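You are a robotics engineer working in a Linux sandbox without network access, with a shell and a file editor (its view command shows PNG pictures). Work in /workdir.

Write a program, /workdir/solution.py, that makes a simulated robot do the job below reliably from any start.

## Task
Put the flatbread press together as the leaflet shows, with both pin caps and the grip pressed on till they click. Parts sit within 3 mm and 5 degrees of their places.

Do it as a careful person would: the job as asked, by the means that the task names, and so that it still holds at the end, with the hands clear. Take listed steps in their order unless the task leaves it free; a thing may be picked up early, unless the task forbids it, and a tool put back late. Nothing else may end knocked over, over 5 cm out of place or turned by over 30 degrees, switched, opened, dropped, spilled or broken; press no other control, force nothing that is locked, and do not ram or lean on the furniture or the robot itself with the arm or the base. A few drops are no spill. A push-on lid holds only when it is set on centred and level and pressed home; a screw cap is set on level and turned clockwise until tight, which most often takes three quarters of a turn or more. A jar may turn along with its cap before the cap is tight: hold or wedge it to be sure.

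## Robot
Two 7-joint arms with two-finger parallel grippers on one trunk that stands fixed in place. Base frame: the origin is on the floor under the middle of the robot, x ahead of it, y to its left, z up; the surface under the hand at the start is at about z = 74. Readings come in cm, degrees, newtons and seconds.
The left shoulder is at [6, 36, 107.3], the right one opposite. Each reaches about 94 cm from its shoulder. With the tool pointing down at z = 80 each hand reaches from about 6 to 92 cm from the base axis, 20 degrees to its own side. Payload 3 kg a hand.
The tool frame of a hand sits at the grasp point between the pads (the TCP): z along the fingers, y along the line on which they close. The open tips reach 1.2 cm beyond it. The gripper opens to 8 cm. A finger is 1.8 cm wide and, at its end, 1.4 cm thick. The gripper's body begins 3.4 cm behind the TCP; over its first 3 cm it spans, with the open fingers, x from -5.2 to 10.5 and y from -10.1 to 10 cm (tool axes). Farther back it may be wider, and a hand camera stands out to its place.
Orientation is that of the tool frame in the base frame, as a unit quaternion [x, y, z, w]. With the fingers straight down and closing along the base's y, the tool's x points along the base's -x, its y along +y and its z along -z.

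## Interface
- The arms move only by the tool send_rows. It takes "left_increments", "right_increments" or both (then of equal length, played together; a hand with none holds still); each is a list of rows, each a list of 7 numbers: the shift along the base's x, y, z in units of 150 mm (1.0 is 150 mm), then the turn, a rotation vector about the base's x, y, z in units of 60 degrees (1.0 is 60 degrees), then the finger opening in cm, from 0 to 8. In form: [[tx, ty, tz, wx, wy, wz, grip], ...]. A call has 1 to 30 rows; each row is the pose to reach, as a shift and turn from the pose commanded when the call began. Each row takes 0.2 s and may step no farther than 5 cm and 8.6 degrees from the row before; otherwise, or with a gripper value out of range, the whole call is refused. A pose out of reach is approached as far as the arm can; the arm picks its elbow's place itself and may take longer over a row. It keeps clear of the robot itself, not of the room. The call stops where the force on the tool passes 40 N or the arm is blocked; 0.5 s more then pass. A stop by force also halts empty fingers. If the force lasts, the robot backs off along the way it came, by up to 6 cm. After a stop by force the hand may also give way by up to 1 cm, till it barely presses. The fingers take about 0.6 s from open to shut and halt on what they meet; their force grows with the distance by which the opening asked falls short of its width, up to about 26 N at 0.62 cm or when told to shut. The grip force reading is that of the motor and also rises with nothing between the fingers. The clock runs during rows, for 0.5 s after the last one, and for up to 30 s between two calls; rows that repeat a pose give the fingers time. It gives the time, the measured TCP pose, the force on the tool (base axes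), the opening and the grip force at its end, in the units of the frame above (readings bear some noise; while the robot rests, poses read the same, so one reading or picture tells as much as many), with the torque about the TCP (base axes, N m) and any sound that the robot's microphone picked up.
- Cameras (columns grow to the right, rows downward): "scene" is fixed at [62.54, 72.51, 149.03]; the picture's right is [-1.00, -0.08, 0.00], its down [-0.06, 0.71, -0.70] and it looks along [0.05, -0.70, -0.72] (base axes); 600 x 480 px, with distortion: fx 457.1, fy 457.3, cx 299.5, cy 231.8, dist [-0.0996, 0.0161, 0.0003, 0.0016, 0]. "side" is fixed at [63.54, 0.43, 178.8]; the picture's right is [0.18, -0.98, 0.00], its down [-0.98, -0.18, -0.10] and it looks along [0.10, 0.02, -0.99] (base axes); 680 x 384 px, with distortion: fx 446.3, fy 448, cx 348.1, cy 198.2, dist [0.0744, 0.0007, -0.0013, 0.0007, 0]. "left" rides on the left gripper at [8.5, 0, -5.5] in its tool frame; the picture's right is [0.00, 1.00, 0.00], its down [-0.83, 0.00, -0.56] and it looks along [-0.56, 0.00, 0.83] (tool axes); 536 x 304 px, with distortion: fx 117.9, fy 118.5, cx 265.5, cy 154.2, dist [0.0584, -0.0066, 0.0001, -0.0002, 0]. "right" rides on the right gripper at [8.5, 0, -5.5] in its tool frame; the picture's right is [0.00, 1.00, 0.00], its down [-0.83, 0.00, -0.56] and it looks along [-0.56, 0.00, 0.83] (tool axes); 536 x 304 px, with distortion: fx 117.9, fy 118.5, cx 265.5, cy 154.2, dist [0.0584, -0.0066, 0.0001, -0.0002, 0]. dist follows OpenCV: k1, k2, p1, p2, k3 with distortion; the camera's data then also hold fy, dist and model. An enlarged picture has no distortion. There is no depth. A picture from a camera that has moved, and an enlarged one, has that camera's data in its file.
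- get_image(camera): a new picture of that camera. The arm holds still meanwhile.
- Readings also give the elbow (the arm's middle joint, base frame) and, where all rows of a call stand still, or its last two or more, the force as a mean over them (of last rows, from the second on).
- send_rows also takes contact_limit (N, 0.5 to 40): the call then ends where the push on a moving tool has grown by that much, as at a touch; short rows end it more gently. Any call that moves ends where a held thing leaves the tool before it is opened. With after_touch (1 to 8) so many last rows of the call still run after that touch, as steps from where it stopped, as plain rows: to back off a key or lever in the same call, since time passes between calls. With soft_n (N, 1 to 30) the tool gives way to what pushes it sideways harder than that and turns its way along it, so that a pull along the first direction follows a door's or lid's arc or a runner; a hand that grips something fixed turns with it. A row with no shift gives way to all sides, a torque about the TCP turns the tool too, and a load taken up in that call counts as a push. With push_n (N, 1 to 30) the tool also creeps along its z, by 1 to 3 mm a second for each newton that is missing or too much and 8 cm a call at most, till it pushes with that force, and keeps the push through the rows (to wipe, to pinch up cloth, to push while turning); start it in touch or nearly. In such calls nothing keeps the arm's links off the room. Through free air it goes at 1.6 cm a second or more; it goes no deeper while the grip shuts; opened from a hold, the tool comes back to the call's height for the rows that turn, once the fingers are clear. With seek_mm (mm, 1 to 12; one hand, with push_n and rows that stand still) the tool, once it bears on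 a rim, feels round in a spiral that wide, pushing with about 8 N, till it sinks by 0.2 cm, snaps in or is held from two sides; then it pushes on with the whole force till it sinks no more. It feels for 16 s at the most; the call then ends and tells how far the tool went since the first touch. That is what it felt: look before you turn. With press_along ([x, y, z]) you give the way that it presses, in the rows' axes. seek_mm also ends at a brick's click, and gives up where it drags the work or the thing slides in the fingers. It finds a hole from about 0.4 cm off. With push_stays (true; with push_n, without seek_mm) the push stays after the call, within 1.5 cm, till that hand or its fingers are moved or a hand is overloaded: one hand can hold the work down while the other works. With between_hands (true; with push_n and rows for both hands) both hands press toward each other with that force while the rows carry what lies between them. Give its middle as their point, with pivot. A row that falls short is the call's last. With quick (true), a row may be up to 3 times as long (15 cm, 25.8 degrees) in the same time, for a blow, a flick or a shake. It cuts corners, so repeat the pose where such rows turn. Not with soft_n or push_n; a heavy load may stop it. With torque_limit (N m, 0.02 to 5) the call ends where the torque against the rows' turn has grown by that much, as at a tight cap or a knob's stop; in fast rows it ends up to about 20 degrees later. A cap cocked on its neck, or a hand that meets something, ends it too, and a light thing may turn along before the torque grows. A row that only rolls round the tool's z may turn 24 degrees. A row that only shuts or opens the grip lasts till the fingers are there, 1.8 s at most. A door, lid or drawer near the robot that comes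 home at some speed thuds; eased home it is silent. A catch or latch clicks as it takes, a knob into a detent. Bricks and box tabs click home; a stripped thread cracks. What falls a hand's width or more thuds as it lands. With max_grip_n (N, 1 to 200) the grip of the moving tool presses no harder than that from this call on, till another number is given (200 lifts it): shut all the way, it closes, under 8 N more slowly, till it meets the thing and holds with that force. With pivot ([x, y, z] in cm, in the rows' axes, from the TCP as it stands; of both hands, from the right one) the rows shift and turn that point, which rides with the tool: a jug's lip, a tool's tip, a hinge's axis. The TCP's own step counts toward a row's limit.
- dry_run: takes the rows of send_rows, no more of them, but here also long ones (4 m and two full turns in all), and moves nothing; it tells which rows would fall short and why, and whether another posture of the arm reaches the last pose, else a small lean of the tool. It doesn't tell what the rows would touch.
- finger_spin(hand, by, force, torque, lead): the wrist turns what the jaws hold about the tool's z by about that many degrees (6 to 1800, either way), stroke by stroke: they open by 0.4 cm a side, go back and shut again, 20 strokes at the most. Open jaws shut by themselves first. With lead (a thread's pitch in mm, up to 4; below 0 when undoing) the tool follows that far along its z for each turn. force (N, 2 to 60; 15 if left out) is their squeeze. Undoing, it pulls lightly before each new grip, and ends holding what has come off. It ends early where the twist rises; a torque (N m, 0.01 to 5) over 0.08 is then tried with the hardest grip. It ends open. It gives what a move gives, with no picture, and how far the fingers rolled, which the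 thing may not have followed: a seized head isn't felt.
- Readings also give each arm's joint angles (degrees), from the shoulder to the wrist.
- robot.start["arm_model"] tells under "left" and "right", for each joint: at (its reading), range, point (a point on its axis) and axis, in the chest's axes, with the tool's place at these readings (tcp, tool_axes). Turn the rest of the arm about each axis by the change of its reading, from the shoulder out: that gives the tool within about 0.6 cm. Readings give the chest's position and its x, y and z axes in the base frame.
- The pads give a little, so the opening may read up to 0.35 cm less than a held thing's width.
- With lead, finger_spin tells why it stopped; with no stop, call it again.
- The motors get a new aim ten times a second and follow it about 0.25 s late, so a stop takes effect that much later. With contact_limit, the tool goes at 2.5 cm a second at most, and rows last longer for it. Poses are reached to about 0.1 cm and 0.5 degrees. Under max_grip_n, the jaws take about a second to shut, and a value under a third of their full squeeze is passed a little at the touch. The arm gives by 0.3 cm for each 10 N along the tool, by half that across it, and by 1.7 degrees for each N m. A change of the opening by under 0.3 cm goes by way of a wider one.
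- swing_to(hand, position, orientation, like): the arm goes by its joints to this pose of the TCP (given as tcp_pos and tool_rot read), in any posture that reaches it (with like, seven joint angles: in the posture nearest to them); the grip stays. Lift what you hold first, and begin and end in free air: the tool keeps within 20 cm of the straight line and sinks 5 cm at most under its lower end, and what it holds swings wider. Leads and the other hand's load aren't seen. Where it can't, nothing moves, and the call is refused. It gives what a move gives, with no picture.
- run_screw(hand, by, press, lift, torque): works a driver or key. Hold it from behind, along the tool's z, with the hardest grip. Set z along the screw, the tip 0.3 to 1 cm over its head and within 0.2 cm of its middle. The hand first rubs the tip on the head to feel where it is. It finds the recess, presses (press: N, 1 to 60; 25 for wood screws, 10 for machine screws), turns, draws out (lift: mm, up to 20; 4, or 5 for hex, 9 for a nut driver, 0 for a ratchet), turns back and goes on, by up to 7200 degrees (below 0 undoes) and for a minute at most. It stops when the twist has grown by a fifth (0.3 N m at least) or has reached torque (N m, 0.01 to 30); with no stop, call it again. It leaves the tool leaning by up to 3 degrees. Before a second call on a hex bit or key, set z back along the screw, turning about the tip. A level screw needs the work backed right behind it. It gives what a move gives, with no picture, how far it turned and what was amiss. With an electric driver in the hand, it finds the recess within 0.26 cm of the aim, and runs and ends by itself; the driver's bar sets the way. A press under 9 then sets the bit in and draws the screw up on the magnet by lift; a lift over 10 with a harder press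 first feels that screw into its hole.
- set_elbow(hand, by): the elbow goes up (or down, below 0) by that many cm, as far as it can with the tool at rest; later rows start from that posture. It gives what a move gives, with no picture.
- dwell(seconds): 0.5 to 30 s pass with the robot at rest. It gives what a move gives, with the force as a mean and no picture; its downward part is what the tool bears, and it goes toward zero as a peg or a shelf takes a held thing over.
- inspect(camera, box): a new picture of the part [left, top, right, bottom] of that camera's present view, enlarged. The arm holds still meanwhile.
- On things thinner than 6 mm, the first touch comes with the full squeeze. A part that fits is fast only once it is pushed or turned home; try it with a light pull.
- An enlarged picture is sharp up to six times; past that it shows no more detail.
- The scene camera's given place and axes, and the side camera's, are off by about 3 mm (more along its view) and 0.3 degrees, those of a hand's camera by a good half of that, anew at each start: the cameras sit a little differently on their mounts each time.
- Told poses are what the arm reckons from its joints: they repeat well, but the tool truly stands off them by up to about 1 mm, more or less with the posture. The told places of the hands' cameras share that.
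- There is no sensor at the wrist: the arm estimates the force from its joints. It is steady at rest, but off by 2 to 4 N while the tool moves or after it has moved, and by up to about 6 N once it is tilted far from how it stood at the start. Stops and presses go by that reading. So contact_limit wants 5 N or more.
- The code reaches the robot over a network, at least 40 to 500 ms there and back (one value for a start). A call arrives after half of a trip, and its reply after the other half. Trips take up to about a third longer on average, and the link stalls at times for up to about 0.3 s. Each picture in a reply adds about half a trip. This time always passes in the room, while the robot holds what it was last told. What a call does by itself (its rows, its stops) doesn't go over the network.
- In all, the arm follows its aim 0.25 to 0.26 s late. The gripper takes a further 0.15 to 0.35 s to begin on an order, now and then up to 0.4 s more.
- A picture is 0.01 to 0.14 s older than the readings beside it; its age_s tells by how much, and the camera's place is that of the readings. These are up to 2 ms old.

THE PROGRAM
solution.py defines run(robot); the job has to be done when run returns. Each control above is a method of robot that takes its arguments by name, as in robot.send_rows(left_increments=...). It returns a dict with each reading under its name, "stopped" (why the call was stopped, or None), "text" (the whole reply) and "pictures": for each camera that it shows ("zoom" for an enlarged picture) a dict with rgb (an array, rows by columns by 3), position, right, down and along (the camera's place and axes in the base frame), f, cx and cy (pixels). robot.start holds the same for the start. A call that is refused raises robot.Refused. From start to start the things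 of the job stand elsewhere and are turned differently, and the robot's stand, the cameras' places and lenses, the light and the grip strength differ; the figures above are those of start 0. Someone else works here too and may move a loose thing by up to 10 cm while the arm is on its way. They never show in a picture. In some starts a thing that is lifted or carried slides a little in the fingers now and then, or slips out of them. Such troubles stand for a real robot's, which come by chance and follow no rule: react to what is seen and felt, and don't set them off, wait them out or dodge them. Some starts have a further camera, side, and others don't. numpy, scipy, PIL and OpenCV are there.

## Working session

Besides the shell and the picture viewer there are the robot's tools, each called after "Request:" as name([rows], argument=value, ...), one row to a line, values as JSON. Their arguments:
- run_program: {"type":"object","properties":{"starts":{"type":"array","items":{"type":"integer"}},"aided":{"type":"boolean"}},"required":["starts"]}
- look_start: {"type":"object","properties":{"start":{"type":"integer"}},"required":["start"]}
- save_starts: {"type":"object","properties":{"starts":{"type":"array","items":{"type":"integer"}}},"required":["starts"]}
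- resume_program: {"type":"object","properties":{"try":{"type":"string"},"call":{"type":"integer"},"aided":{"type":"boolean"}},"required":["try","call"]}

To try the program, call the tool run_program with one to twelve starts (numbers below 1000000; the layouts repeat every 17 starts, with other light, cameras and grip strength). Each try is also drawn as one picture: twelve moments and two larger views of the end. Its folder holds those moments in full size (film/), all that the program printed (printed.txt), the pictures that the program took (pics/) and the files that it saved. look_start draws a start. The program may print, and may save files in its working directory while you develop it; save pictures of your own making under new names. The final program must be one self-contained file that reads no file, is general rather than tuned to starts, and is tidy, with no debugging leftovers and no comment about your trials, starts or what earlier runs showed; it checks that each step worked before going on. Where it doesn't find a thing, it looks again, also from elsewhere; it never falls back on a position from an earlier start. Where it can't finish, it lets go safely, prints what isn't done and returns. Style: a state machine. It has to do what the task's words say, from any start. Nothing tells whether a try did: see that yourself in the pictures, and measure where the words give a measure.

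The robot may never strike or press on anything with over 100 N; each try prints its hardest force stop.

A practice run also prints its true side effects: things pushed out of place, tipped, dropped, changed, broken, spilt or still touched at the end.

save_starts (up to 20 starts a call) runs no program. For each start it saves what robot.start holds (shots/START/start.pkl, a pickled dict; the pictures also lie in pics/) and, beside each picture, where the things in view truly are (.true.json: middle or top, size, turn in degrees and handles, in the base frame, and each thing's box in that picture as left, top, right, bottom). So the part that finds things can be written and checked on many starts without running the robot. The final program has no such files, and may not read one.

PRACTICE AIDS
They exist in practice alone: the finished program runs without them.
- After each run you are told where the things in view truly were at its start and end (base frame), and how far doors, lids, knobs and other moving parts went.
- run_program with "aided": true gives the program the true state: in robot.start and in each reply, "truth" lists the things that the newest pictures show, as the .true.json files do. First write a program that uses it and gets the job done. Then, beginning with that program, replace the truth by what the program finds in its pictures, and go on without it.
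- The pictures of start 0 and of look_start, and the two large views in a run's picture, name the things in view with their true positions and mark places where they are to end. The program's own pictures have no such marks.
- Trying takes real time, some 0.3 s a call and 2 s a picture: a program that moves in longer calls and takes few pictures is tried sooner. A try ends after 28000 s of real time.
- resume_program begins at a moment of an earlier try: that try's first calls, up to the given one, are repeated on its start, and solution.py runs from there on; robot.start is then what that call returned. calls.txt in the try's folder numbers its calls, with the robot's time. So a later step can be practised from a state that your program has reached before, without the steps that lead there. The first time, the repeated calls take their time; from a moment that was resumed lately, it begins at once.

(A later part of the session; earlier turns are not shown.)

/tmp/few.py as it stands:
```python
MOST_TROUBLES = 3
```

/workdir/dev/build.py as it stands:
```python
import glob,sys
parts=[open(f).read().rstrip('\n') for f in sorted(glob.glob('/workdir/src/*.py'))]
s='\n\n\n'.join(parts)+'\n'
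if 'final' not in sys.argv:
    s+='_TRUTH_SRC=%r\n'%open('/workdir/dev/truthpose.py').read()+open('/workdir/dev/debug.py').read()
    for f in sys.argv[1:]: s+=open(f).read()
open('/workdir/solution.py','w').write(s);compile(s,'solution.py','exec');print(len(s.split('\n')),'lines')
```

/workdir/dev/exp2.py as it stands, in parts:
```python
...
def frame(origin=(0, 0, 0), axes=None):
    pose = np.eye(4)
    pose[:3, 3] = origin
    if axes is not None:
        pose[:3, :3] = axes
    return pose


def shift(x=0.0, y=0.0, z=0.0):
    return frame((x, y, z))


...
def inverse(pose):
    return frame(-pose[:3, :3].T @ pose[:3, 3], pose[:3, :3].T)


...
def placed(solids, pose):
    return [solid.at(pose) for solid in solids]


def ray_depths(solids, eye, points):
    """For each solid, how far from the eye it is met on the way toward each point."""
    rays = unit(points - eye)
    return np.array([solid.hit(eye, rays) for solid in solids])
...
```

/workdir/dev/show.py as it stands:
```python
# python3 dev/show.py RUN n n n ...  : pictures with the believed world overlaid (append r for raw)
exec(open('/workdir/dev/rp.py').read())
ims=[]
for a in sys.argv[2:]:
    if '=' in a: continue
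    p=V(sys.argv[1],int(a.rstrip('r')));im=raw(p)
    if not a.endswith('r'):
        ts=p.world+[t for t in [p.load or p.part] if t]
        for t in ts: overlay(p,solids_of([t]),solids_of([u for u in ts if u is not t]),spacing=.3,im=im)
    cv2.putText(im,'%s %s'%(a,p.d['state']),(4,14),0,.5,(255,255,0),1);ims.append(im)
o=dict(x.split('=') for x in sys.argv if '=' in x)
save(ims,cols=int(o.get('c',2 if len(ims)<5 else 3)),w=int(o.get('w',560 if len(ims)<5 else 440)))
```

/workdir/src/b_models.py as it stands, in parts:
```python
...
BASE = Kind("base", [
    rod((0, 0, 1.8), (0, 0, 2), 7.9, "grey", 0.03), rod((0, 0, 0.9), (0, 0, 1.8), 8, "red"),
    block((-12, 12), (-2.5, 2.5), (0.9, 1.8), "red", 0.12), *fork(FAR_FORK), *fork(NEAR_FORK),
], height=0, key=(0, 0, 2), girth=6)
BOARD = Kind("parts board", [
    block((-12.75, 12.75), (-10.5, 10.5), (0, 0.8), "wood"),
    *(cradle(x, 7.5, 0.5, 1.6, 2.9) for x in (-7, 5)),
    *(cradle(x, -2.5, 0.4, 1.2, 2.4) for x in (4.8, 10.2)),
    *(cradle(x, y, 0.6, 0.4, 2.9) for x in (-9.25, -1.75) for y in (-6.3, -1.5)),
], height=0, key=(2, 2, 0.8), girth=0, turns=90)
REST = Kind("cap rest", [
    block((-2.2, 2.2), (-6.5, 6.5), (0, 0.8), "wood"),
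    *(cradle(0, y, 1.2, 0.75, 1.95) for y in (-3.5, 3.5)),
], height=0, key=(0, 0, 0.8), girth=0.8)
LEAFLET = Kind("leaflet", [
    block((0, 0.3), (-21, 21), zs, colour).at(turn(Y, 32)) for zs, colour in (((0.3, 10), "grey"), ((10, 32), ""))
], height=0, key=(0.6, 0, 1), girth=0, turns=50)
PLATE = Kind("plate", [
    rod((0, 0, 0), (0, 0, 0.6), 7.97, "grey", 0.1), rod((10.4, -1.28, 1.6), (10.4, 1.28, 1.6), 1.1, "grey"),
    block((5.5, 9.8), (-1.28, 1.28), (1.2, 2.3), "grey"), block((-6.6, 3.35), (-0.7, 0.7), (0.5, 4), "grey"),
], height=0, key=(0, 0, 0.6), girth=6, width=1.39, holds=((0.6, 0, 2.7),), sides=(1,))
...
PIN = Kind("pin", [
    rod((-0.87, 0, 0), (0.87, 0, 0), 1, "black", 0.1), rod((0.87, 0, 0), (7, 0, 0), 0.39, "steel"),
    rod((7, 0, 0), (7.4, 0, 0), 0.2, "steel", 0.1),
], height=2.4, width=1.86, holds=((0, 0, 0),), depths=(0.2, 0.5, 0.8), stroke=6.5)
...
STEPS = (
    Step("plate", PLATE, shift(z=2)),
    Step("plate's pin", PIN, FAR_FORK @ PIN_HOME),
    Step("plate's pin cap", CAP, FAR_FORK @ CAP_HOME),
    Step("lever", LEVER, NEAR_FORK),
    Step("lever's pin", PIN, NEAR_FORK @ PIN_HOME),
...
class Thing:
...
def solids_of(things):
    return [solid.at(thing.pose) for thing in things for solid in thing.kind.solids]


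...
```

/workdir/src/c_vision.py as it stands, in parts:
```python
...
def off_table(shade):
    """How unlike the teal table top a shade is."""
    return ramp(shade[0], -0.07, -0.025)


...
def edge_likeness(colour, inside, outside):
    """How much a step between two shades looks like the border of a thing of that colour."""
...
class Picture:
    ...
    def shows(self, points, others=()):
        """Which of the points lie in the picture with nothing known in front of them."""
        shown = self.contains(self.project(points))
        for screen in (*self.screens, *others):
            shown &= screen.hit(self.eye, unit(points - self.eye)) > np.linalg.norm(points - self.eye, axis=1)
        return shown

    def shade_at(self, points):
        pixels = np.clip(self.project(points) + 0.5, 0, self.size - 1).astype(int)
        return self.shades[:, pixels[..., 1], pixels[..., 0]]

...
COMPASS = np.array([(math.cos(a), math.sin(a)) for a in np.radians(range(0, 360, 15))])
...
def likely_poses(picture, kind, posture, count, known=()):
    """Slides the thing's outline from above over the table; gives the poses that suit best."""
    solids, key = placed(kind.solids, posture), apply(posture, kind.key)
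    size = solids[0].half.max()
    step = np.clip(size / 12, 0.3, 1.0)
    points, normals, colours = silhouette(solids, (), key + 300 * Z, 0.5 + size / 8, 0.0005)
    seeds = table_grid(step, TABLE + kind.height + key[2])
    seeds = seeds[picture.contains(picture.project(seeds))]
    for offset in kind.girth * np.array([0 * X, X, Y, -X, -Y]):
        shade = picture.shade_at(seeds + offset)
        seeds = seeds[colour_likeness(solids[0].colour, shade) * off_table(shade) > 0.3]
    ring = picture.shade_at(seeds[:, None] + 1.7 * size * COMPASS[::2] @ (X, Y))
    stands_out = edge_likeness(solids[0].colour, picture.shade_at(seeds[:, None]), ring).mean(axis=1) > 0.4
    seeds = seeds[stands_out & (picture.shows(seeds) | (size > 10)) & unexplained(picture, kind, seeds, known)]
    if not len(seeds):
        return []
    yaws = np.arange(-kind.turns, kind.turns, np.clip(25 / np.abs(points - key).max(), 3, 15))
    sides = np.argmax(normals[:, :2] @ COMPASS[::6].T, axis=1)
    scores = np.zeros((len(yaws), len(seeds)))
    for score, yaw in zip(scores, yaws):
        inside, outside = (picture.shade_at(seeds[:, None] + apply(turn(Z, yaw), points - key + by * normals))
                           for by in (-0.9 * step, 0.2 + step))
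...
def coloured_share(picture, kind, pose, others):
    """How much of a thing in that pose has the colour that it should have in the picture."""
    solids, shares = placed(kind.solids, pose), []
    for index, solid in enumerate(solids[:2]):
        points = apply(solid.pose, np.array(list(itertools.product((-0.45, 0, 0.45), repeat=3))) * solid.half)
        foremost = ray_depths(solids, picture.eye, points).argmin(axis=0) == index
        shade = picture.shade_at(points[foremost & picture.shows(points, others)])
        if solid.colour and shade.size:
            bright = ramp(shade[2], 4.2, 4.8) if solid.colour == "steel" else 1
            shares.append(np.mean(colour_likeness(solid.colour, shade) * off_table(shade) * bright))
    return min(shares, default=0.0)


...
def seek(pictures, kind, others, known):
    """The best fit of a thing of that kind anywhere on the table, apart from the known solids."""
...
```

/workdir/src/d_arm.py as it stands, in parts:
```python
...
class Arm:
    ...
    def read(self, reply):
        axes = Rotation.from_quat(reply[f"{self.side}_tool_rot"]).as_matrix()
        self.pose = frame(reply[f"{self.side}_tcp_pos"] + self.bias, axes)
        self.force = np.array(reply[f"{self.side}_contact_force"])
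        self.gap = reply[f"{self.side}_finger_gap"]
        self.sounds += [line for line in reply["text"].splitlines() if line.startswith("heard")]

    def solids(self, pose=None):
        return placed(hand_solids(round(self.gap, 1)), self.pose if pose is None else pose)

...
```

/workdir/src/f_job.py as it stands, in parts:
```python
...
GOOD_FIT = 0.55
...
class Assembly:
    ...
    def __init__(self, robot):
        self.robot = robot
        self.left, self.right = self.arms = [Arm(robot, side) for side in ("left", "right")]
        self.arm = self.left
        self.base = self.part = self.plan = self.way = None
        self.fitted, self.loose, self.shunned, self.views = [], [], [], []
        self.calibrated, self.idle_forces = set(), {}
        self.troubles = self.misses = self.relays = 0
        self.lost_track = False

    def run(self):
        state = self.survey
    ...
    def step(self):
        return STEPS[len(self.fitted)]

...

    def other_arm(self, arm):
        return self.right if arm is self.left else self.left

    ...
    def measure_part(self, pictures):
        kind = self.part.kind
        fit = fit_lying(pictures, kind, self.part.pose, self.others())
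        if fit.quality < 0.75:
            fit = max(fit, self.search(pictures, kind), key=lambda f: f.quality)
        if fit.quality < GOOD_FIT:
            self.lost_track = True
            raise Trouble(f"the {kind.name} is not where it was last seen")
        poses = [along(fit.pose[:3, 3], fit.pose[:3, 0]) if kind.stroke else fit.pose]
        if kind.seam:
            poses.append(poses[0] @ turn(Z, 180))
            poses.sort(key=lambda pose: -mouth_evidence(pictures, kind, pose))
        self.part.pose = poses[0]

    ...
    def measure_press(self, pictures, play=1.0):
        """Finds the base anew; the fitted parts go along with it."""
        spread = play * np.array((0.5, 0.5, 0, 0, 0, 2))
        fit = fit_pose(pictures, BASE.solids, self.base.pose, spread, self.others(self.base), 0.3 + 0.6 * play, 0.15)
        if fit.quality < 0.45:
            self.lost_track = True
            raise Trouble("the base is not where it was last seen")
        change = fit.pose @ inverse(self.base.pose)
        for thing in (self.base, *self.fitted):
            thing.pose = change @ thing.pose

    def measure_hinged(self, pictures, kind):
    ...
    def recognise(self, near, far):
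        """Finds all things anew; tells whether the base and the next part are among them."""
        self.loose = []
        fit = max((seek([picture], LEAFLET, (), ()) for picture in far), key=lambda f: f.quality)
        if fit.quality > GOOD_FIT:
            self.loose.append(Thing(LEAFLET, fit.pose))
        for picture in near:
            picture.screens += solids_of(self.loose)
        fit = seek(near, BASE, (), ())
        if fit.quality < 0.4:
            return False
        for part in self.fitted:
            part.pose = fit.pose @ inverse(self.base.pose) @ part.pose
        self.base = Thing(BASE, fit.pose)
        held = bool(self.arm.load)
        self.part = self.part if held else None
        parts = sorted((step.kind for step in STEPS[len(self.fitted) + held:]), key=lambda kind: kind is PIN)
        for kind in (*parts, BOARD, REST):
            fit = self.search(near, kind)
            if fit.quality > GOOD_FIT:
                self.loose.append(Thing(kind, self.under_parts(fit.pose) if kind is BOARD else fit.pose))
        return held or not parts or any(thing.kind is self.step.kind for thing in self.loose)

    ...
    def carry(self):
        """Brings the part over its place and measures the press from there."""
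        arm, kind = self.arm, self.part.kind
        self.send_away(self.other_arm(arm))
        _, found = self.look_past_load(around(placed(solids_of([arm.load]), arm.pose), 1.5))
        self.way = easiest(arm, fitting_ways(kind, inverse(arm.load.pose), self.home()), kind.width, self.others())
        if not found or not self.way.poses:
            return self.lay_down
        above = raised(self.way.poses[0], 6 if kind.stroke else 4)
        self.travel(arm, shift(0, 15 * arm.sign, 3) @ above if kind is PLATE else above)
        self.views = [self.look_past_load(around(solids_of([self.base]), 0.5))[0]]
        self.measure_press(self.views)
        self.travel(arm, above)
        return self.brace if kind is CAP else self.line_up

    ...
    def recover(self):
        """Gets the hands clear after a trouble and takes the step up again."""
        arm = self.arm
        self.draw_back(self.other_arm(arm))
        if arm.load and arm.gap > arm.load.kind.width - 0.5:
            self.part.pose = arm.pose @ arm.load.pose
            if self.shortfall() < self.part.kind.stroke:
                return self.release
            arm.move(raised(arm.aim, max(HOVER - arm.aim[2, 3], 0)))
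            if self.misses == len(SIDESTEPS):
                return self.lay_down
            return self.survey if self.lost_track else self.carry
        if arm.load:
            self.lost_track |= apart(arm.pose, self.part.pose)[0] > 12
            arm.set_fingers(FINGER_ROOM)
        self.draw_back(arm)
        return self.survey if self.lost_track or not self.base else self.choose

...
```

```bash
cd /workdir && sed -n '24,92p' runs/015_start7/printed.txt | cut -c1-150; sed -n '12,42p' runs/015_start7/follow.txt | sed 's/  */ /g'; python3 dev/show.py 015 18 19 20 25 26 27 32 33 37
```

```text
[48s #29] line_up 
    load v13 q0.98/383 off [0.01 0.01 0.07] h-0.2 p0.5 ERR [-0.01  0.02 -0.1 ] (-91.0,0)
    press v13 q0.71/174 [71.98  3.58 74.  ] h-0.1 p0.0 ERR [-0.02  0.08  0.05] (-90.0,0)
[50s #31] seat 
      #33 l [72.64, 3.6, 78.52] F [-0.8, -0.7, -5.3] gap 1.4 25.9 
[54s #33] release 
[58s #36] check 
    part v15 q1.00/287 plate [71.97  3.66 75.89] h-0.1 p0.7 ERR [-0.11  0.05 -0.09] (-90.0,0)
    press v15 q0.75/482 [71.93  3.65 74.  ] h-0.1 p-0.0 ERR [-0.07  0.15  0.05] (-90.0,0)
The plate is in place.
[62s #41] approach 
    part v17 q0.91/186 pin [ 63.81 -30.67  76.94] h103.1 p0.5 ERR [-0.02 -0.1  -0.04] (-82.0,90)
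[75s #47] pick right cost 2.1 lean [10.  2.] spin 103
      #49 r [63.89, -30.75, 77.27] F [0.7, -0.2, 0.4] gap 3.24 0.0 
      #50 r [63.9, -30.72, 77.29] gap 1.87 25.6
      #51 r [63.87, -30.75, 80.74] gap 1.87 26.5
[84s #51] carry 
    load v18 q0.98/75 off [ 0.06 -0.   -0.1 ] h-0.1 p0.8 ERR [ 0.08  0.04 -0.11] (-133.0,90)
    load v19 q0.90/77 off [ 0.09  0.01 -0.13] h0.1 p0.8 ERR [ 0.04  0.01 -0.1 ] (179.0,90)
    press v19 q0.90/321 [72.08  3.52 74.  ] h-0.5 p-0.0 ERR [0.08 0.02 0.05] (-90.0,0)
[88s #54] line_up 
    load v20 q1.00/68 off [ 0.05  0.   -0.12] h-0.1 p1.0 ERR [ 0.03 -0.05 -0.01] (179.0,90)
    press v20 q0.77/50 [72.09  3.54 74.  ] h-0.6 p-0.0 ERR [0.09 0.04 0.05] (-90.0,0)
[90s #56] slide_on 
      #58 r [82.36, -1.23, 77.99] F [-0.6, -2.6, -3.7] gap 1.87 25.8 
      #59 r [82.39, -0.75, 78.0] F [-2.1, -3.0, -3.7] gap 1.87 25.7 
[98s #59] release 
[102s #62] check 
    part v22 q0.98/110 pin [82.5  -0.71 77.39] h91.6 p4.4 ERR [ 0.01 -0.07  0.04] (-176.0,89)
    press v22 q0.96/243 [72.04  3.5  74.  ] h-0.6 p-0.0 ERR [ 0.04 -0.    0.05] (-90.0,0)
The plate's pin is in place.
[106s #67] approach 
    part v24 q0.94/75 cap [81.2  26.43 76.44] h-89.7 p0.5 ERR [ 0.   -0.07 -0.16] (90.0,90) mouth 0.21/0.00
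[115s #72] pick left cost 1.7 lean [-11.  -4.] spin -90
      #74 l [81.27, 26.69, 77.23] F [0.1, -1.4, -2.2] gap 3.24 0.0 
      #75 l [81.27, 26.69, 77.24] gap 2.11 25.9
      #78 l [81.29, 26.68, 77.5] gap 1.91 25.7
      #79 l [81.22, 26.71, 80.87] gap 1.91 25.8
[127s #79] carry 
    load v25 q0.72/69 off [ 0.01  0.   -0.11] h-0.0 p0.0 ERR [-0.06 -0.12 -0.03] (-180.0,90)
    load v26 q0.71/70 off [ 0.01  0.01 -0.13] h-0.0 p-0.1 ERR [-0.02 -0.04 -0.07] (180.0,90)
    press v26 q0.86/419 [71.9   3.62 74.  ] h0.3 p-0.0 ERR [-0.1   0.12  0.05] (-90.0,0)
[130s #82] brace 
      #85 r [82.27, -5.8, 78.23] F [0.6, -2.1, 0.1] gap 0.0 13.2 
      #86 r [82.25, -2.09, 78.23] F [1.2, -5.1, -0.9] gap 0.0 13.5 
[143s #86] line_up 
    load v27 q0.80/34 off [ 0.02 -0.   -0.12] h-0.0 p-0.2 ERR [-0.05 -0.07 -0.06] (-179.0,89)
    press v27 q0.97/88 [71.91  3.66 74.  ] h0.6 p-0.0 ERR [-0.09  0.16  0.05] (-90.0,0)
[144s #88] slide_on 
      #90 l [82.14, 7.67, 78.47] F [0.1, -2.9, -0.3] gap 1.91 26.2 
[149s #90] press 
      #91 l [82.16, 7.59, 78.46] F [-0.8, -1.3, 0.2] gap 1.91 26.1 
      #92 l [82.15, 7.58, 78.46] F [-0.7, -1.2, 0.0] gap 1.91 26.1 
      #93 l [82.16, 7.54, 78.47] F [-1.3, 1.2, 0.1] gap 1.91 25.9 
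      #94 l [82.13, 7.54, 78.49] F [-1.1, 1.5, 0.2] gap 1.91 25.8 
      #95 r [82.27, -2.1, 78.23] F [0.0, -6.1, -0.5] gap 0.0 13.4 ['heard: snap']
[153s #95] release 
[161s #99] check 
    part v29 q1.00/76 cap [82.31  7.16 77.47] h-89.8 p-0.3 ERR [-0.09 -0.04 -0.03] (-180.0,90) mouth 0.14/0.01
    press v29 q0.82/194 [71.89  3.61 74.  ] h0.6 p-0.0 ERR [-0.11  0.11  0.05] (-90.0,0)
The plate's pin cap is in place.
[166s #104] approach 
    part v31 q0.99/205 lever [ 59.91 -15.79  76.82] h12.8 p0.2 ERR [ 0.01  0.01 -0.15] (-77.0,90)
[175s #110] pick right cost 0.9 lean [ 0. -0.] spin 13
      #112 r [67.84, -14.1, 77.66] F [0.1, -1.3, 1.4] gap 3.04 0.0 
      #113 r [67.84, -14.09, 77.68] gap 1.6 25.8
      #114 r [67.79, -14.11, 81.15] gap 1.6 26.1
[184s #114] carry 
    load v32 q0.94/231 off [-0.05  0.01 -0.02] h-0.3 p1.0 ERR [ 0.09 -0.09  0.  ] (-77.0,90)
 look v8 [ 0.02 0.03 -0.02] [-0.06 0.03 0.01]
#17 approach r 9 by [-13.03 -21.96 -16.02] [ 0.1 -10.28 0.07] err [-0.06 0.04 -0.04] [0.23 0.11 0. ] F [ 0.7 -0.2 0.8]
#18 approach l 14 by [-10.2 -1.09 -19.05] [-11.09 -7.17 -91.98] err [ 0.02 -0.03 -0.01] [-0.01 0.25 0.12] F [ 0. -1.2 -1.6]
 look v9 [-0.03 0.01 -0.04] [0.09 0.02 0.06]
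#20 approach l 3 by [ 7. -0.31 0.05] [-0.08 -0.27 -0.18] err [ 0.02 -0. 0.04] [ 0.22 0.15 -0.21] F [-0.6 -1. 0.7]
 look v10 [ 0.03 0.02 -0.03] [-0.07 -0.12 0.06]
#22 pick l 1 by [-0.35 -0.25 -0.01] [ 1.71 -1.8 -0.1 ] err [-0.05 0. 0.03] [-0.39 -0.05 0.11] F [-1.1 -0.6 -0.4]
#23 pick l 17 by [-0.07 0.05 -8.46] [-0. 0. -0.] err [-0.02 -0.03 0.03] [-0.39 -0.05 0.11] F [-0.7 -0.6 -0.3]
#24 pick l 1 by [0. 0. 0.] [0. 0. 0.] err [-0.03 -0. -0. ] [-0.39 -0.21 0.11] F [-0.2 -0.5 0.3]
#25 pick l 4 by [0. 0. 3.5] [0. 0. 0.] err [-0.02 -0. 0.03] [-0.38 0.11 0.11] F [-2.8 -1.4 -7.1]
 look v11 [ 0.04 0.03 -0.01] [-0.05 -0.11 -0.03]
#27 carry l 13 by [ 6.05 -9.04 8.38] [ -0.61 -0.08 -87.23] err [-0.03 -0.01 -0. ] [-0.11 -0.35 0.37] F [-0.5 -1.6 -6. ]
 look v12 [ 0.01 0.01 -0.04] [-0.01 -0.03 0.05]
#29 carry l 7 by [ 0.02 -15. -2.96] [ 0.13 0.38 -0.42] err [-0.05 0.07 -0.03] [ 0.11 -0.12 -0.44] F [-1.2 -0.6 -5.4]
#30 line_up l 3 by [ 0. 0. -3.6] [0. 0. 0.] err [-0.03 -0.06 0.01] [-0. -0.12 -0.44] F [-0.5 0.5 -5.7]
 look v13 [ 0.04 -0.02 -0.02] [-0.04 0.06 -0.05]
#32 seat l 1 by [ 0.04 0.25 -0.4 ] [0.05 0.12 0.63] err [-0.06 0.1 0.01] [-0. -0.17 -0.12] F [-0.1 -1.3 -6.1]
#33 seat l 12 by [ 0. 0. -3.] [0. 0. 0.] err [-0.02 0.07 0.11] [-0. 0.17 -0.12] F [-0.8 -0.7 -5.3]
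#34 release r 1 by [0. 0. 0.] [0. 0. 0.] err [-0.01 0.02 -0.02] [ 0. 0.11 -0.11] F [0.9 0. 0.5]
#35 release l 1 by [0. 0. 0.] [0. 0. 0.] err [-0.03 0.06 0.03] [-0. 0.28 -0.12] F [-1.5 -0.3 -2.5]
#36 release l 4 by [ 0.06 -0. 6.57] [-0. 0. 0.] err [-0.02 0.08 0.05] [-0. 0.28 -0.12] F [ 0.3 -1.3 -2.5]
#37 check l 3 by [-0.01 7. 0. ] [-0. 0. 0.] err [-0.1 -0.03 0.08] [-0.12 0.17 -0.12] F [ 0.3 0.4 -1. ]
#38 check l 1 by [0. 0. 0.] [0. 0. 0.] err [-0.02 0.06 0.04] [-0. 0.28 -0.12] F [ 0.2 0.9 -0.8]
 look v14 [ 0. 0.01 -0.01] [-0.02 0.01 0.02]
#40 check l 3 by [ 0.04 -7.06 -0.03] [ 0.02 -0.3 0.09] err [-0.07 0.05 0.03] [ 0.12 -0.17 0.46] F [-0.8 -0.2 -0.2]
 look v15 [ 0.02 -0.03 -0.04] [-0.11 0.11 -0.03]
#42 approach l 24 by [-14.4 36.38 2.78] [ 0.71 -0.07 165.65] err [ 0.08 -0.04 0.06] [ 0.21 -0.18 -0.09] F [-0.4 -2. 0.2]
#43 approach l 2 by [-1.2 3.03 0.23] [ 0. -0.03 13.8 ] err [ 0.05 -0.07 -0.02] [-0.23 -0.11 -0.34] F [-0.5 -1. 0. ]
#44 approach r 15 by [ 0.19 9.81 -3. ] [ 4.61 -3.58 104.19] err [ 0.05 0.06 -0. ] [0.07 0.09 0.3 ] F [ 0.6 -0.4 -0.3]
 look v16 [-0.01 -0.03 -0.02] [ 0.03 0.07 -0.03]
#46 approach r 2 by [6.74 1.69 0.03] [-0.09 -0.16 -0.27] err [-0.03 -0.05 0.09] [ 0.14 0.2 -0.02] F [ 0.2 -1.6 -0.7]
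```

View /tmp/o.png

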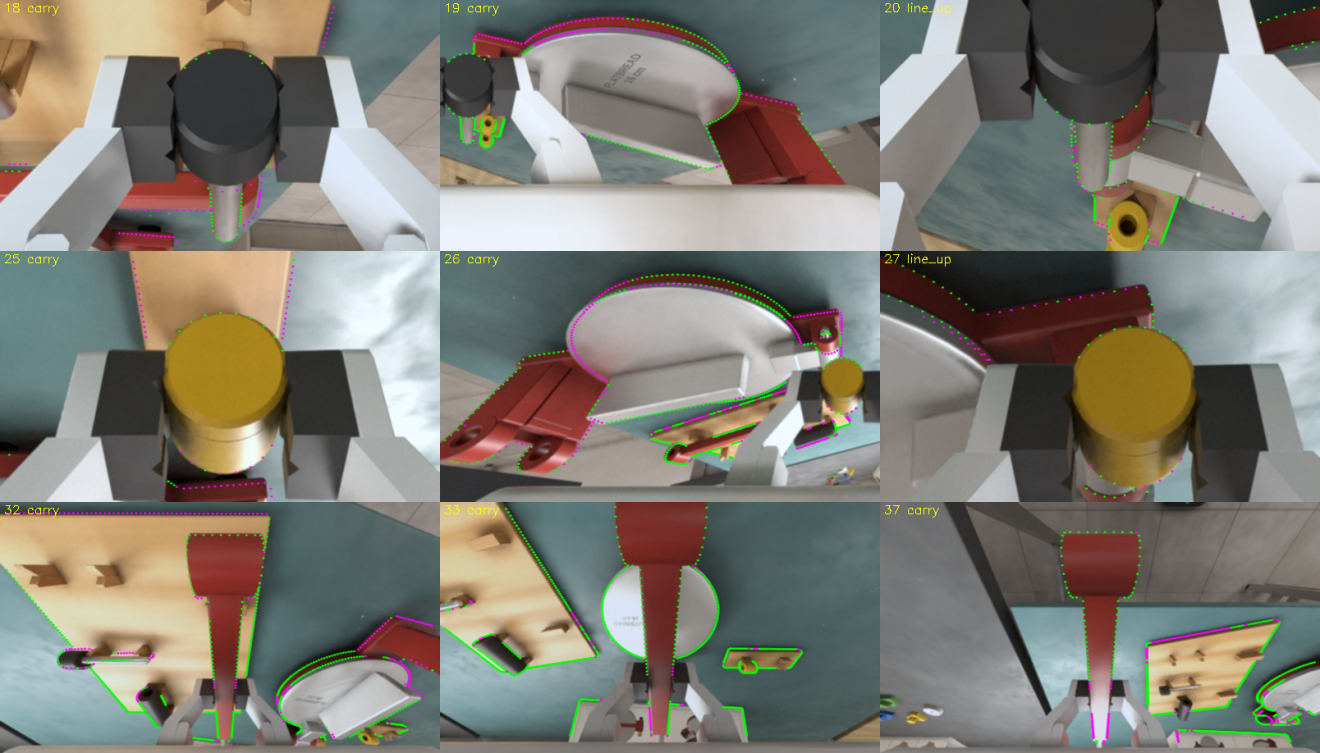

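```bash
cd /workdir && python3 - <<'EOF'
s=open('src/c_vision.py').read()
old=s[s.index("    for offset in kind.girth"):s.index("    seeds = seeds[stands_out")]
new='''    middle = np.median(picture.shade_at(seeds[:, None] + kind.girth * COMPASS[::3] @ (X, Y)), axis=2, keepdims=True)
    ring = picture.shade_at(seeds[:, None] + 1.7 * size * COMPASS[::2] @ (X, Y))
    stands_out = np.mean(edge_likeness(solids[0].colour, middle, ring) * off_table(middle), axis=1) > 0.4
'''
s=s.replace(old,new)
open('src/c_vision.py','w').write(s)
s=open('src/f_job.py').read()
s=s.replace("shift(0, 15 * arm.sign, 3) @ above if kind is PLATE else above","above if kind.stroke else shift(0, 15 * arm.sign, 3) @ above")
old=s[s.index("        self.loose = []\n        fit = max("):s.index("        for kind in (*parts, BOARD, REST)")]
new='''        leaflet = max((seek([picture], LEAFLET, (), ()) for picture in far), key=lambda f: f.quality)
        leaflets = [Thing(LEAFLET, leaflet.pose)] if leaflet.quality > GOOD_FIT else []
        for picture in near:
            picture.screens += solids_of(leaflets)
        fitted = placed(solids_of(self.fitted), inverse(self.base.pose))
        fit = seek(near, dataclasses.replace(BASE, solids=BASE.solids + fitted), (), ())
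        if fit.quality < GOOD_FIT:
            return False
        self.move_press(fit.pose)
        if self.arm.load:
            return True
        self.part, self.loose = None, leaflets
        parts = sorted((step.kind for step in STEPS[len(self.fitted):]), key=lambda kind: kind is PIN)
'''
s=s.replace(old,new).replace("return held or not parts or","return not parts or")
s=s.replace('''        change = fit.pose @ inverse(self.base.pose)
        for thing in (self.base, *self.fitted):
            thing.pose = change @ thing.pose
''','''        self.move_press(fit.pose)
''').replace('''        """Finds the base anew; the fitted parts go along with it."""
''','')
s=s.replace('''    def other_arm(self''','''    def move_press(self, pose):
        """Takes the base to stand in that pose; the fitted parts go along with it."""
        change = pose @ inverse(self.base.pose)
        for thing in (self.base, *self.fitted):
            thing.pose = change @ thing.pose

    def other_arm(self''')
s=s.replace("self.base = self.part = self.plan = self.way = None","self.base = Thing(BASE, frame())\n        self.part = self.plan = self.way = None")
s=s.replace("        self.lost_track = False\n\n    def run","        self.lost_track = True\n\n    def run").replace("self.lost_track or not self.base","self.lost_track")
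open('src/f_job.py','w').write(s)
s=open('src/c_vision.py').read()
s=s.replace('''        foremost = ray_depths(solids, picture.eye, points).argmin(axis=0) == index
        shade = picture.shade_at(points[foremost & picture.shows(points, others)])''','''        foremost = ray_depths(solids, picture.eye, points).argmin(axis=0)
        uncovered = np.array([solids[i].colour == solid.colour for i in foremost])
        shade = picture.shade_at(points[uncovered & picture.shows(points, others)])''').replace("for index, solid in enumerate(solids[:2]):","for solid in solids[:2]:")
open('src/c_vision.py','w').write(s)
EOF
python3 dev/build.py /tmp/few.py
```

```text
1470 lines
```

Request:
run_program(starts=[7], aided=true)

```text
start 7: the program ran to its end; ended at 470 s after 273 calls; force stops 0; side effects: none; picture: runs/016_start7/film.png
truly, at the start (base frame, cm): press plate middle [66.6, 28.5, 76.0], turned -3.0 degrees; press lever middle [69.6, -13.6, 77.0], turned -77.0 degrees; hinge pin middle [70.4, -25.7, 77.0], turned -82.0 degrees; hinge pin middle [63.1, -27.4, 77.0], turned -82.0 degrees; pin cap middle [81.3, 19.5, 76.6], turned 90.0 degrees; pin cap middle [81.2, 26.5, 76.6], turned 90.0 degrees; lever grip middle [78.9, -21.7, 77.0], turned -77.0 degrees; parts board middle [71.1, -20.9, 75.5], turned -77.0 degrees; press base middle [72.0, 3.5, 77.8], turned -90.0 degrees; cap rest middle [81.3, 23.0, 75.1], turned -90.0 degrees
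truly, at the end (base frame, cm): press plate middle [73.8, 3.5, 78.0], turned -90.0 degrees; press lever middle [71.5, 3.4, 80.6], turned -91.0 degrees; hinge pin middle [82.4, 3.4, 77.5], turned 180.0 degrees; hinge pin middle [61.6, 3.3, 80.5], turned -1.0 degrees; pin cap middle [61.6, 7.1, 80.5], turned 0.0 degrees; pin cap middle [82.4, 7.2, 77.5], turned 180.0 degrees; lever grip middle [78.9, -21.6, 77.0], turned -77.0 degrees; parts board middle [71.0, -20.8, 75.5], turned -77.0 degrees; cap rest middle [81.2, 22.9, 75.1], turned -90.0 degrees; press base middle [72.0, 3.5, 77.8], turned -90.0 degrees
 -0.    0.07] h-0.3 p1.8 ERR [-0.05 -0.   -0.09] (89.0,120)
    load v71 q0.88/108 off [-0.01 -0.    0.06] h-0.2 p1.9 ERR [ 0.19 -0.   -0.1 ] (-90.0,89)
    press v71 q0.77/92 [72.11  3.76 74.  ] h-1.4 p0.0 ERR [0.11 0.26 0.05] (-90.0,0)
[418s #242] line_up 
    load v72 q0.85/108 off [-0.01 -0.01  0.06] h-0.2 p1.9 ERR [ 0.15  0.01 -0.02] (-90.0,89)
    press v72 q0.51/30 [72.02  3.73 74.  ] h-1.4 p0.0 ERR [0.02 0.23 0.04] (-90.0,0)
    hinged v72 q0.82/30 lever [-10.4    0.03   6.43] h-0.1 p0.0 ERR [-0.06  0.16 -0.15] (-90.0,90)
[420s #244] slide_on 
      #246 r [82.95, 3.23, 81.05] F [-1.9, -1.3, 0.6] gap 2.34 26.2 ['TOUCH']
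      #247 r [85.88, 3.19, 81.0] F [0.4, -1.5, -1.8] gap 2.34 26.2 
[429s #247] line_up 
    load v73 q0.85/108 off [-0.01 -0.    0.06] h-0.3 p2.0 ERR [ 0.2  -0.01 -0.04] (-91.0,89)
    press v73 q0.58/31 [72.    3.76 74.  ] h-1.3 p0.0 ERR [-0.    0.26  0.03] (-90.0,0)
    hinged v73 q0.83/26 lever [-10.33   0.02   6.38] h-0.1 p0.0 ERR [-0.08  0.27 -0.18] (-90.0,90)
[430s #249] slide_on 
      #251 r [82.95, 3.22, 81.07] F [-0.2, -0.8, -1.3] gap 2.34 26.3 ['TOUCH']
      #252 r [85.78, 3.11, 80.97] F [-0.8, -1.6, -2.0] gap 2.34 25.8 
[439s #252] line_up 
    load v74 q0.85/108 off [-0.01 -0.01  0.05] h-0.3 p2.1 ERR [ 0.15 -0.02  0.02] (-92.0,88)
    press v74 q0.50/16 [71.99  3.77 74.  ] h-1.3 p0.0 ERR [-0.01  0.27 -0.02] (-90.0,0)
    hinged v74 q0.82/26 lever [-10.13   0.02   6.23] h-0.2 p0.0 ERR [-0.08  0.28 -0.25] (-90.0,90)
[440s #254] slide_on 
      #256 r [85.19, 3.29, 80.67] F [2.1, -2.1, -1.5] gap 2.34 26.1 ['TOUCH']
      #257 r [85.63, 3.44, 80.59] F [-0.7, -2.2, -2.2] gap 2.34 26.1 
[444s #257] line_up 
    load v75 q0.85/108 off [-0.01 -0.01  0.06] h-0.2 p2.0 ERR [ 0.2   0.02 -0.07] (-91.0,87)
    press v75 q0.50/6 [72.    3.77 74.  ] h-1.3 p0.0 ERR [ 0.    0.27 -0.15] (-90.0,0)
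    hinged v75 q0.69/23 lever [-9.57  0.02  5.8 ] h-0.3 p0.0 ERR [ 0.04  0.36 -0.48] (-91.0,90)
[446s #259] slide_on 
      #261 r [85.22, 2.94, 80.75] F [0.5, -1.4, 0.0] gap 2.34 25.8 ['TOUCH']
      #262 r [85.58, 2.87, 80.69] F [-0.9, -1.8, -1.8] gap 2.34 26.1 
[450s #262] line_up 
    load v76 q0.84/108 off [-0.01 -0.01  0.06] h-0.2 p2.0 ERR [ 0.18 -0.08 -0.03] (-90.0,85)
    press v76 q0.00/0 [72.    3.77 74.  ] h-1.3 p0.0 ERR [ 0.    0.27 -0.15] (-90.0,0)
Trouble: the base is not where it was last seen.
[451s #264] give_up 
Not done: grip
      #269 r [77.77, -21.97, 77.54] F [-0.3, -0.5, 0.8] gap 2.34 26.1 
real 414s cpu 66s pictures 76
```

```bash
cd /workdir && grep -n "in place\|Trouble" runs/016_start7/printed.txt; awk '/lever.s pin cap is in/{f=1} f' runs/016_start7/printed.txt | head -34 | cut -c1-140; python3 dev/show.py 016 51 52 53 54 55 56
```

```text
32:Trouble: the plate has shifted in the fingers.
47:The plate is in place.
68:The plate's pin is in place.
94:The plate's pin cap is in place.
114:The lever is in place.
135:The lever's pin is in place.
161:The lever's pin cap is in place.
175:Trouble: the base is not where it was last seen.
194:Trouble: the base is not where it was last seen.
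234:Trouble: the base is not where it was last seen.
The lever's pin cap is in place.
[316s #191] approach 
    part v56 q0.92/154 grip [ 78.84 -21.73  76.89] h-167.1 p0.3 ERR [ 0.14  0.01 -0.11] (-77.0,91) mouth 0.34/0.01
[331s #198] pick right cost 4.7 lean [  7. -29.] spin 193
      #200 r [77.8, -21.89, 77.48] F [-1.1, -1.2, -0.3] gap 3.67 0.1 
      #201 r [77.79, -21.86, 77.48] gap 2.34 25.7
      #202 r [77.77, -21.95, 81.0] gap 2.34 25.9
[340s #202] carry 
    load v57 q0.85/102 off [0.   0.   0.09] h-0.4 p1.0 ERR [ 0.16 -0.02  0.  ] (-77.0,91)
    load v58 q0.87/107 off [-0.01  0.    0.08] h-0.4 p1.6 ERR [ 0.17 -0.05 -0.05] (-90.0,89)
    press v58 q0.76/67 [72.11  3.71 74.  ] h-1.0 p-0.0 ERR [0.11 0.21 0.05] (-90.0,0)
[343s #205] line_up 
    load v59 q0.85/107 off [-0.01  0.    0.08] h-0.5 p1.7 ERR [ 0.14 -0.06 -0.1 ] (-90.0,89)
    press v59 q0.41/38 [72.11  3.71 74.  ] h-1.0 p-0.0 ERR [0.11 0.21 0.05] (-90.0,0)
Trouble: the base is not where it was last seen.
[345s #207] recover 
[347s #209] survey 
    seek v62 leaflet q0.95 [98.25  4.86 74.  ] h-5.0 p-0.0
    seek v61 base q0.85 [71.84  3.4  74.  ] h-0.1 p-0.0
[358s #216] carry 
    load v63 q0.86/106 off [-0.01  0.    0.08] h-0.4 p1.7 ERR [-0.07 -0.06 -0.08] (89.0,120)
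    load v64 q0.87/108 off [-0.01 -0.    0.07] h-0.3 p1.8 ERR [0.18 0.01 0.01] (-90.0,89)
    press v64 q0.76/100 [72.1   3.82 74.  ] h-1.5 p-0.0 ERR [0.1  0.32 0.05] (-90.0,0)
[376s #221] line_up 
    load v65 q0.86/108 off [-0.01 -0.    0.07] h-0.4 p1.8 ERR [ 0.19 -0.02 -0.03] (-90.0,89)
    press v65 q0.53/32 [72.02  3.76 74.  ] h-1.5 p-0.0 ERR [0.02 0.26 0.05] (-90.0,0)
    hinged v65 q0.83/29 lever [-10.43   0.03   6.46] h-0.1 p0.0 ERR [-0.06  0.3  -0.14] (-90.0,90)
[378s #223] slide_on 
      #225 r [83.09, 3.28, 81.03] F [2.8, -0.7, -0.8] gap 2.34 26.1 ['TOUCH']
      #226 r [85.81, 3.23, 80.92] F [-0.5, -1.5, -1.2] gap 2.34 26.0 
[386s #226] line_up 
    load v66 q0.85/108 off [-0.01 -0.    0.07] h-0.4 p2.0 ERR [ 0.15  0.04 -0.02] (-92.0,89)
    press v66 q0.35/33 [72.02  3.76 74.  ] h-1.5 p-0.0 ERR [0.02 0.26 0.05] (-90.0,0)
Trouble: the base is not where it was last seen.
```

View /tmp/o.png

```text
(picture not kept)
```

```bash
cd /workdir; sed -n '26,40p' runs/016_start7/printed.txt | cut -c1-140; python3 dev/show.py 016 57 58 59 65 66 72
```

```text
    press v13 q0.71/182 [71.95  3.6  74.  ] h-0.1 p-0.0 ERR [-0.05  0.1   0.05] (-90.0,0)
[65s #31] seat 
      #33 l [72.7, 3.56, 79.59] F [-0.8, -0.9, -2.7] gap 1.4 25.8 ['TOUCH']
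[69s #33] line_up 
    load v14 q0.99/410 off [ 0.3   0.01 -0.02] h-0.2 p7.4 ERR [-0.01  0.09 -0.08] (-90.0,7)
    press v14 q0.66/84 [71.97  3.59 74.  ] h-0.0 p-0.0 ERR [-0.03  0.09  0.05] (-90.0,0)
Trouble: the plate has shifted in the fingers.
[70s #35] recover 
[73s #37] carry 
    load v15 q0.99/406 off [ 0.3   0.01 -0.02] h-0.2 p7.4 ERR [-0.04  0.05 -0.04] (-90.0,7)
    load v16 q0.99/345 off [ 0.29  0.02 -0.03] h-0.3 p7.5 ERR [-0.12  0.1  -0.05] (-90.0,0)
    press v16 q0.87/460 [71.92  3.7  74.  ] h0.1 p0.0 ERR [-0.08  0.2   0.05] (-90.0,0)
[78s #41] line_up 
    load v17 q0.99/381 off [ 0.31  0.01 -0.02] h-0.2 p7.5 ERR [-0.09  0.06 -0.07] (-90.0,1)
    press v17 q0.73/169 [71.98  3.58 74.  ] h-0.1 p0.0 ERR [-0.02  0.08  0.05] (-90.0,0)
```

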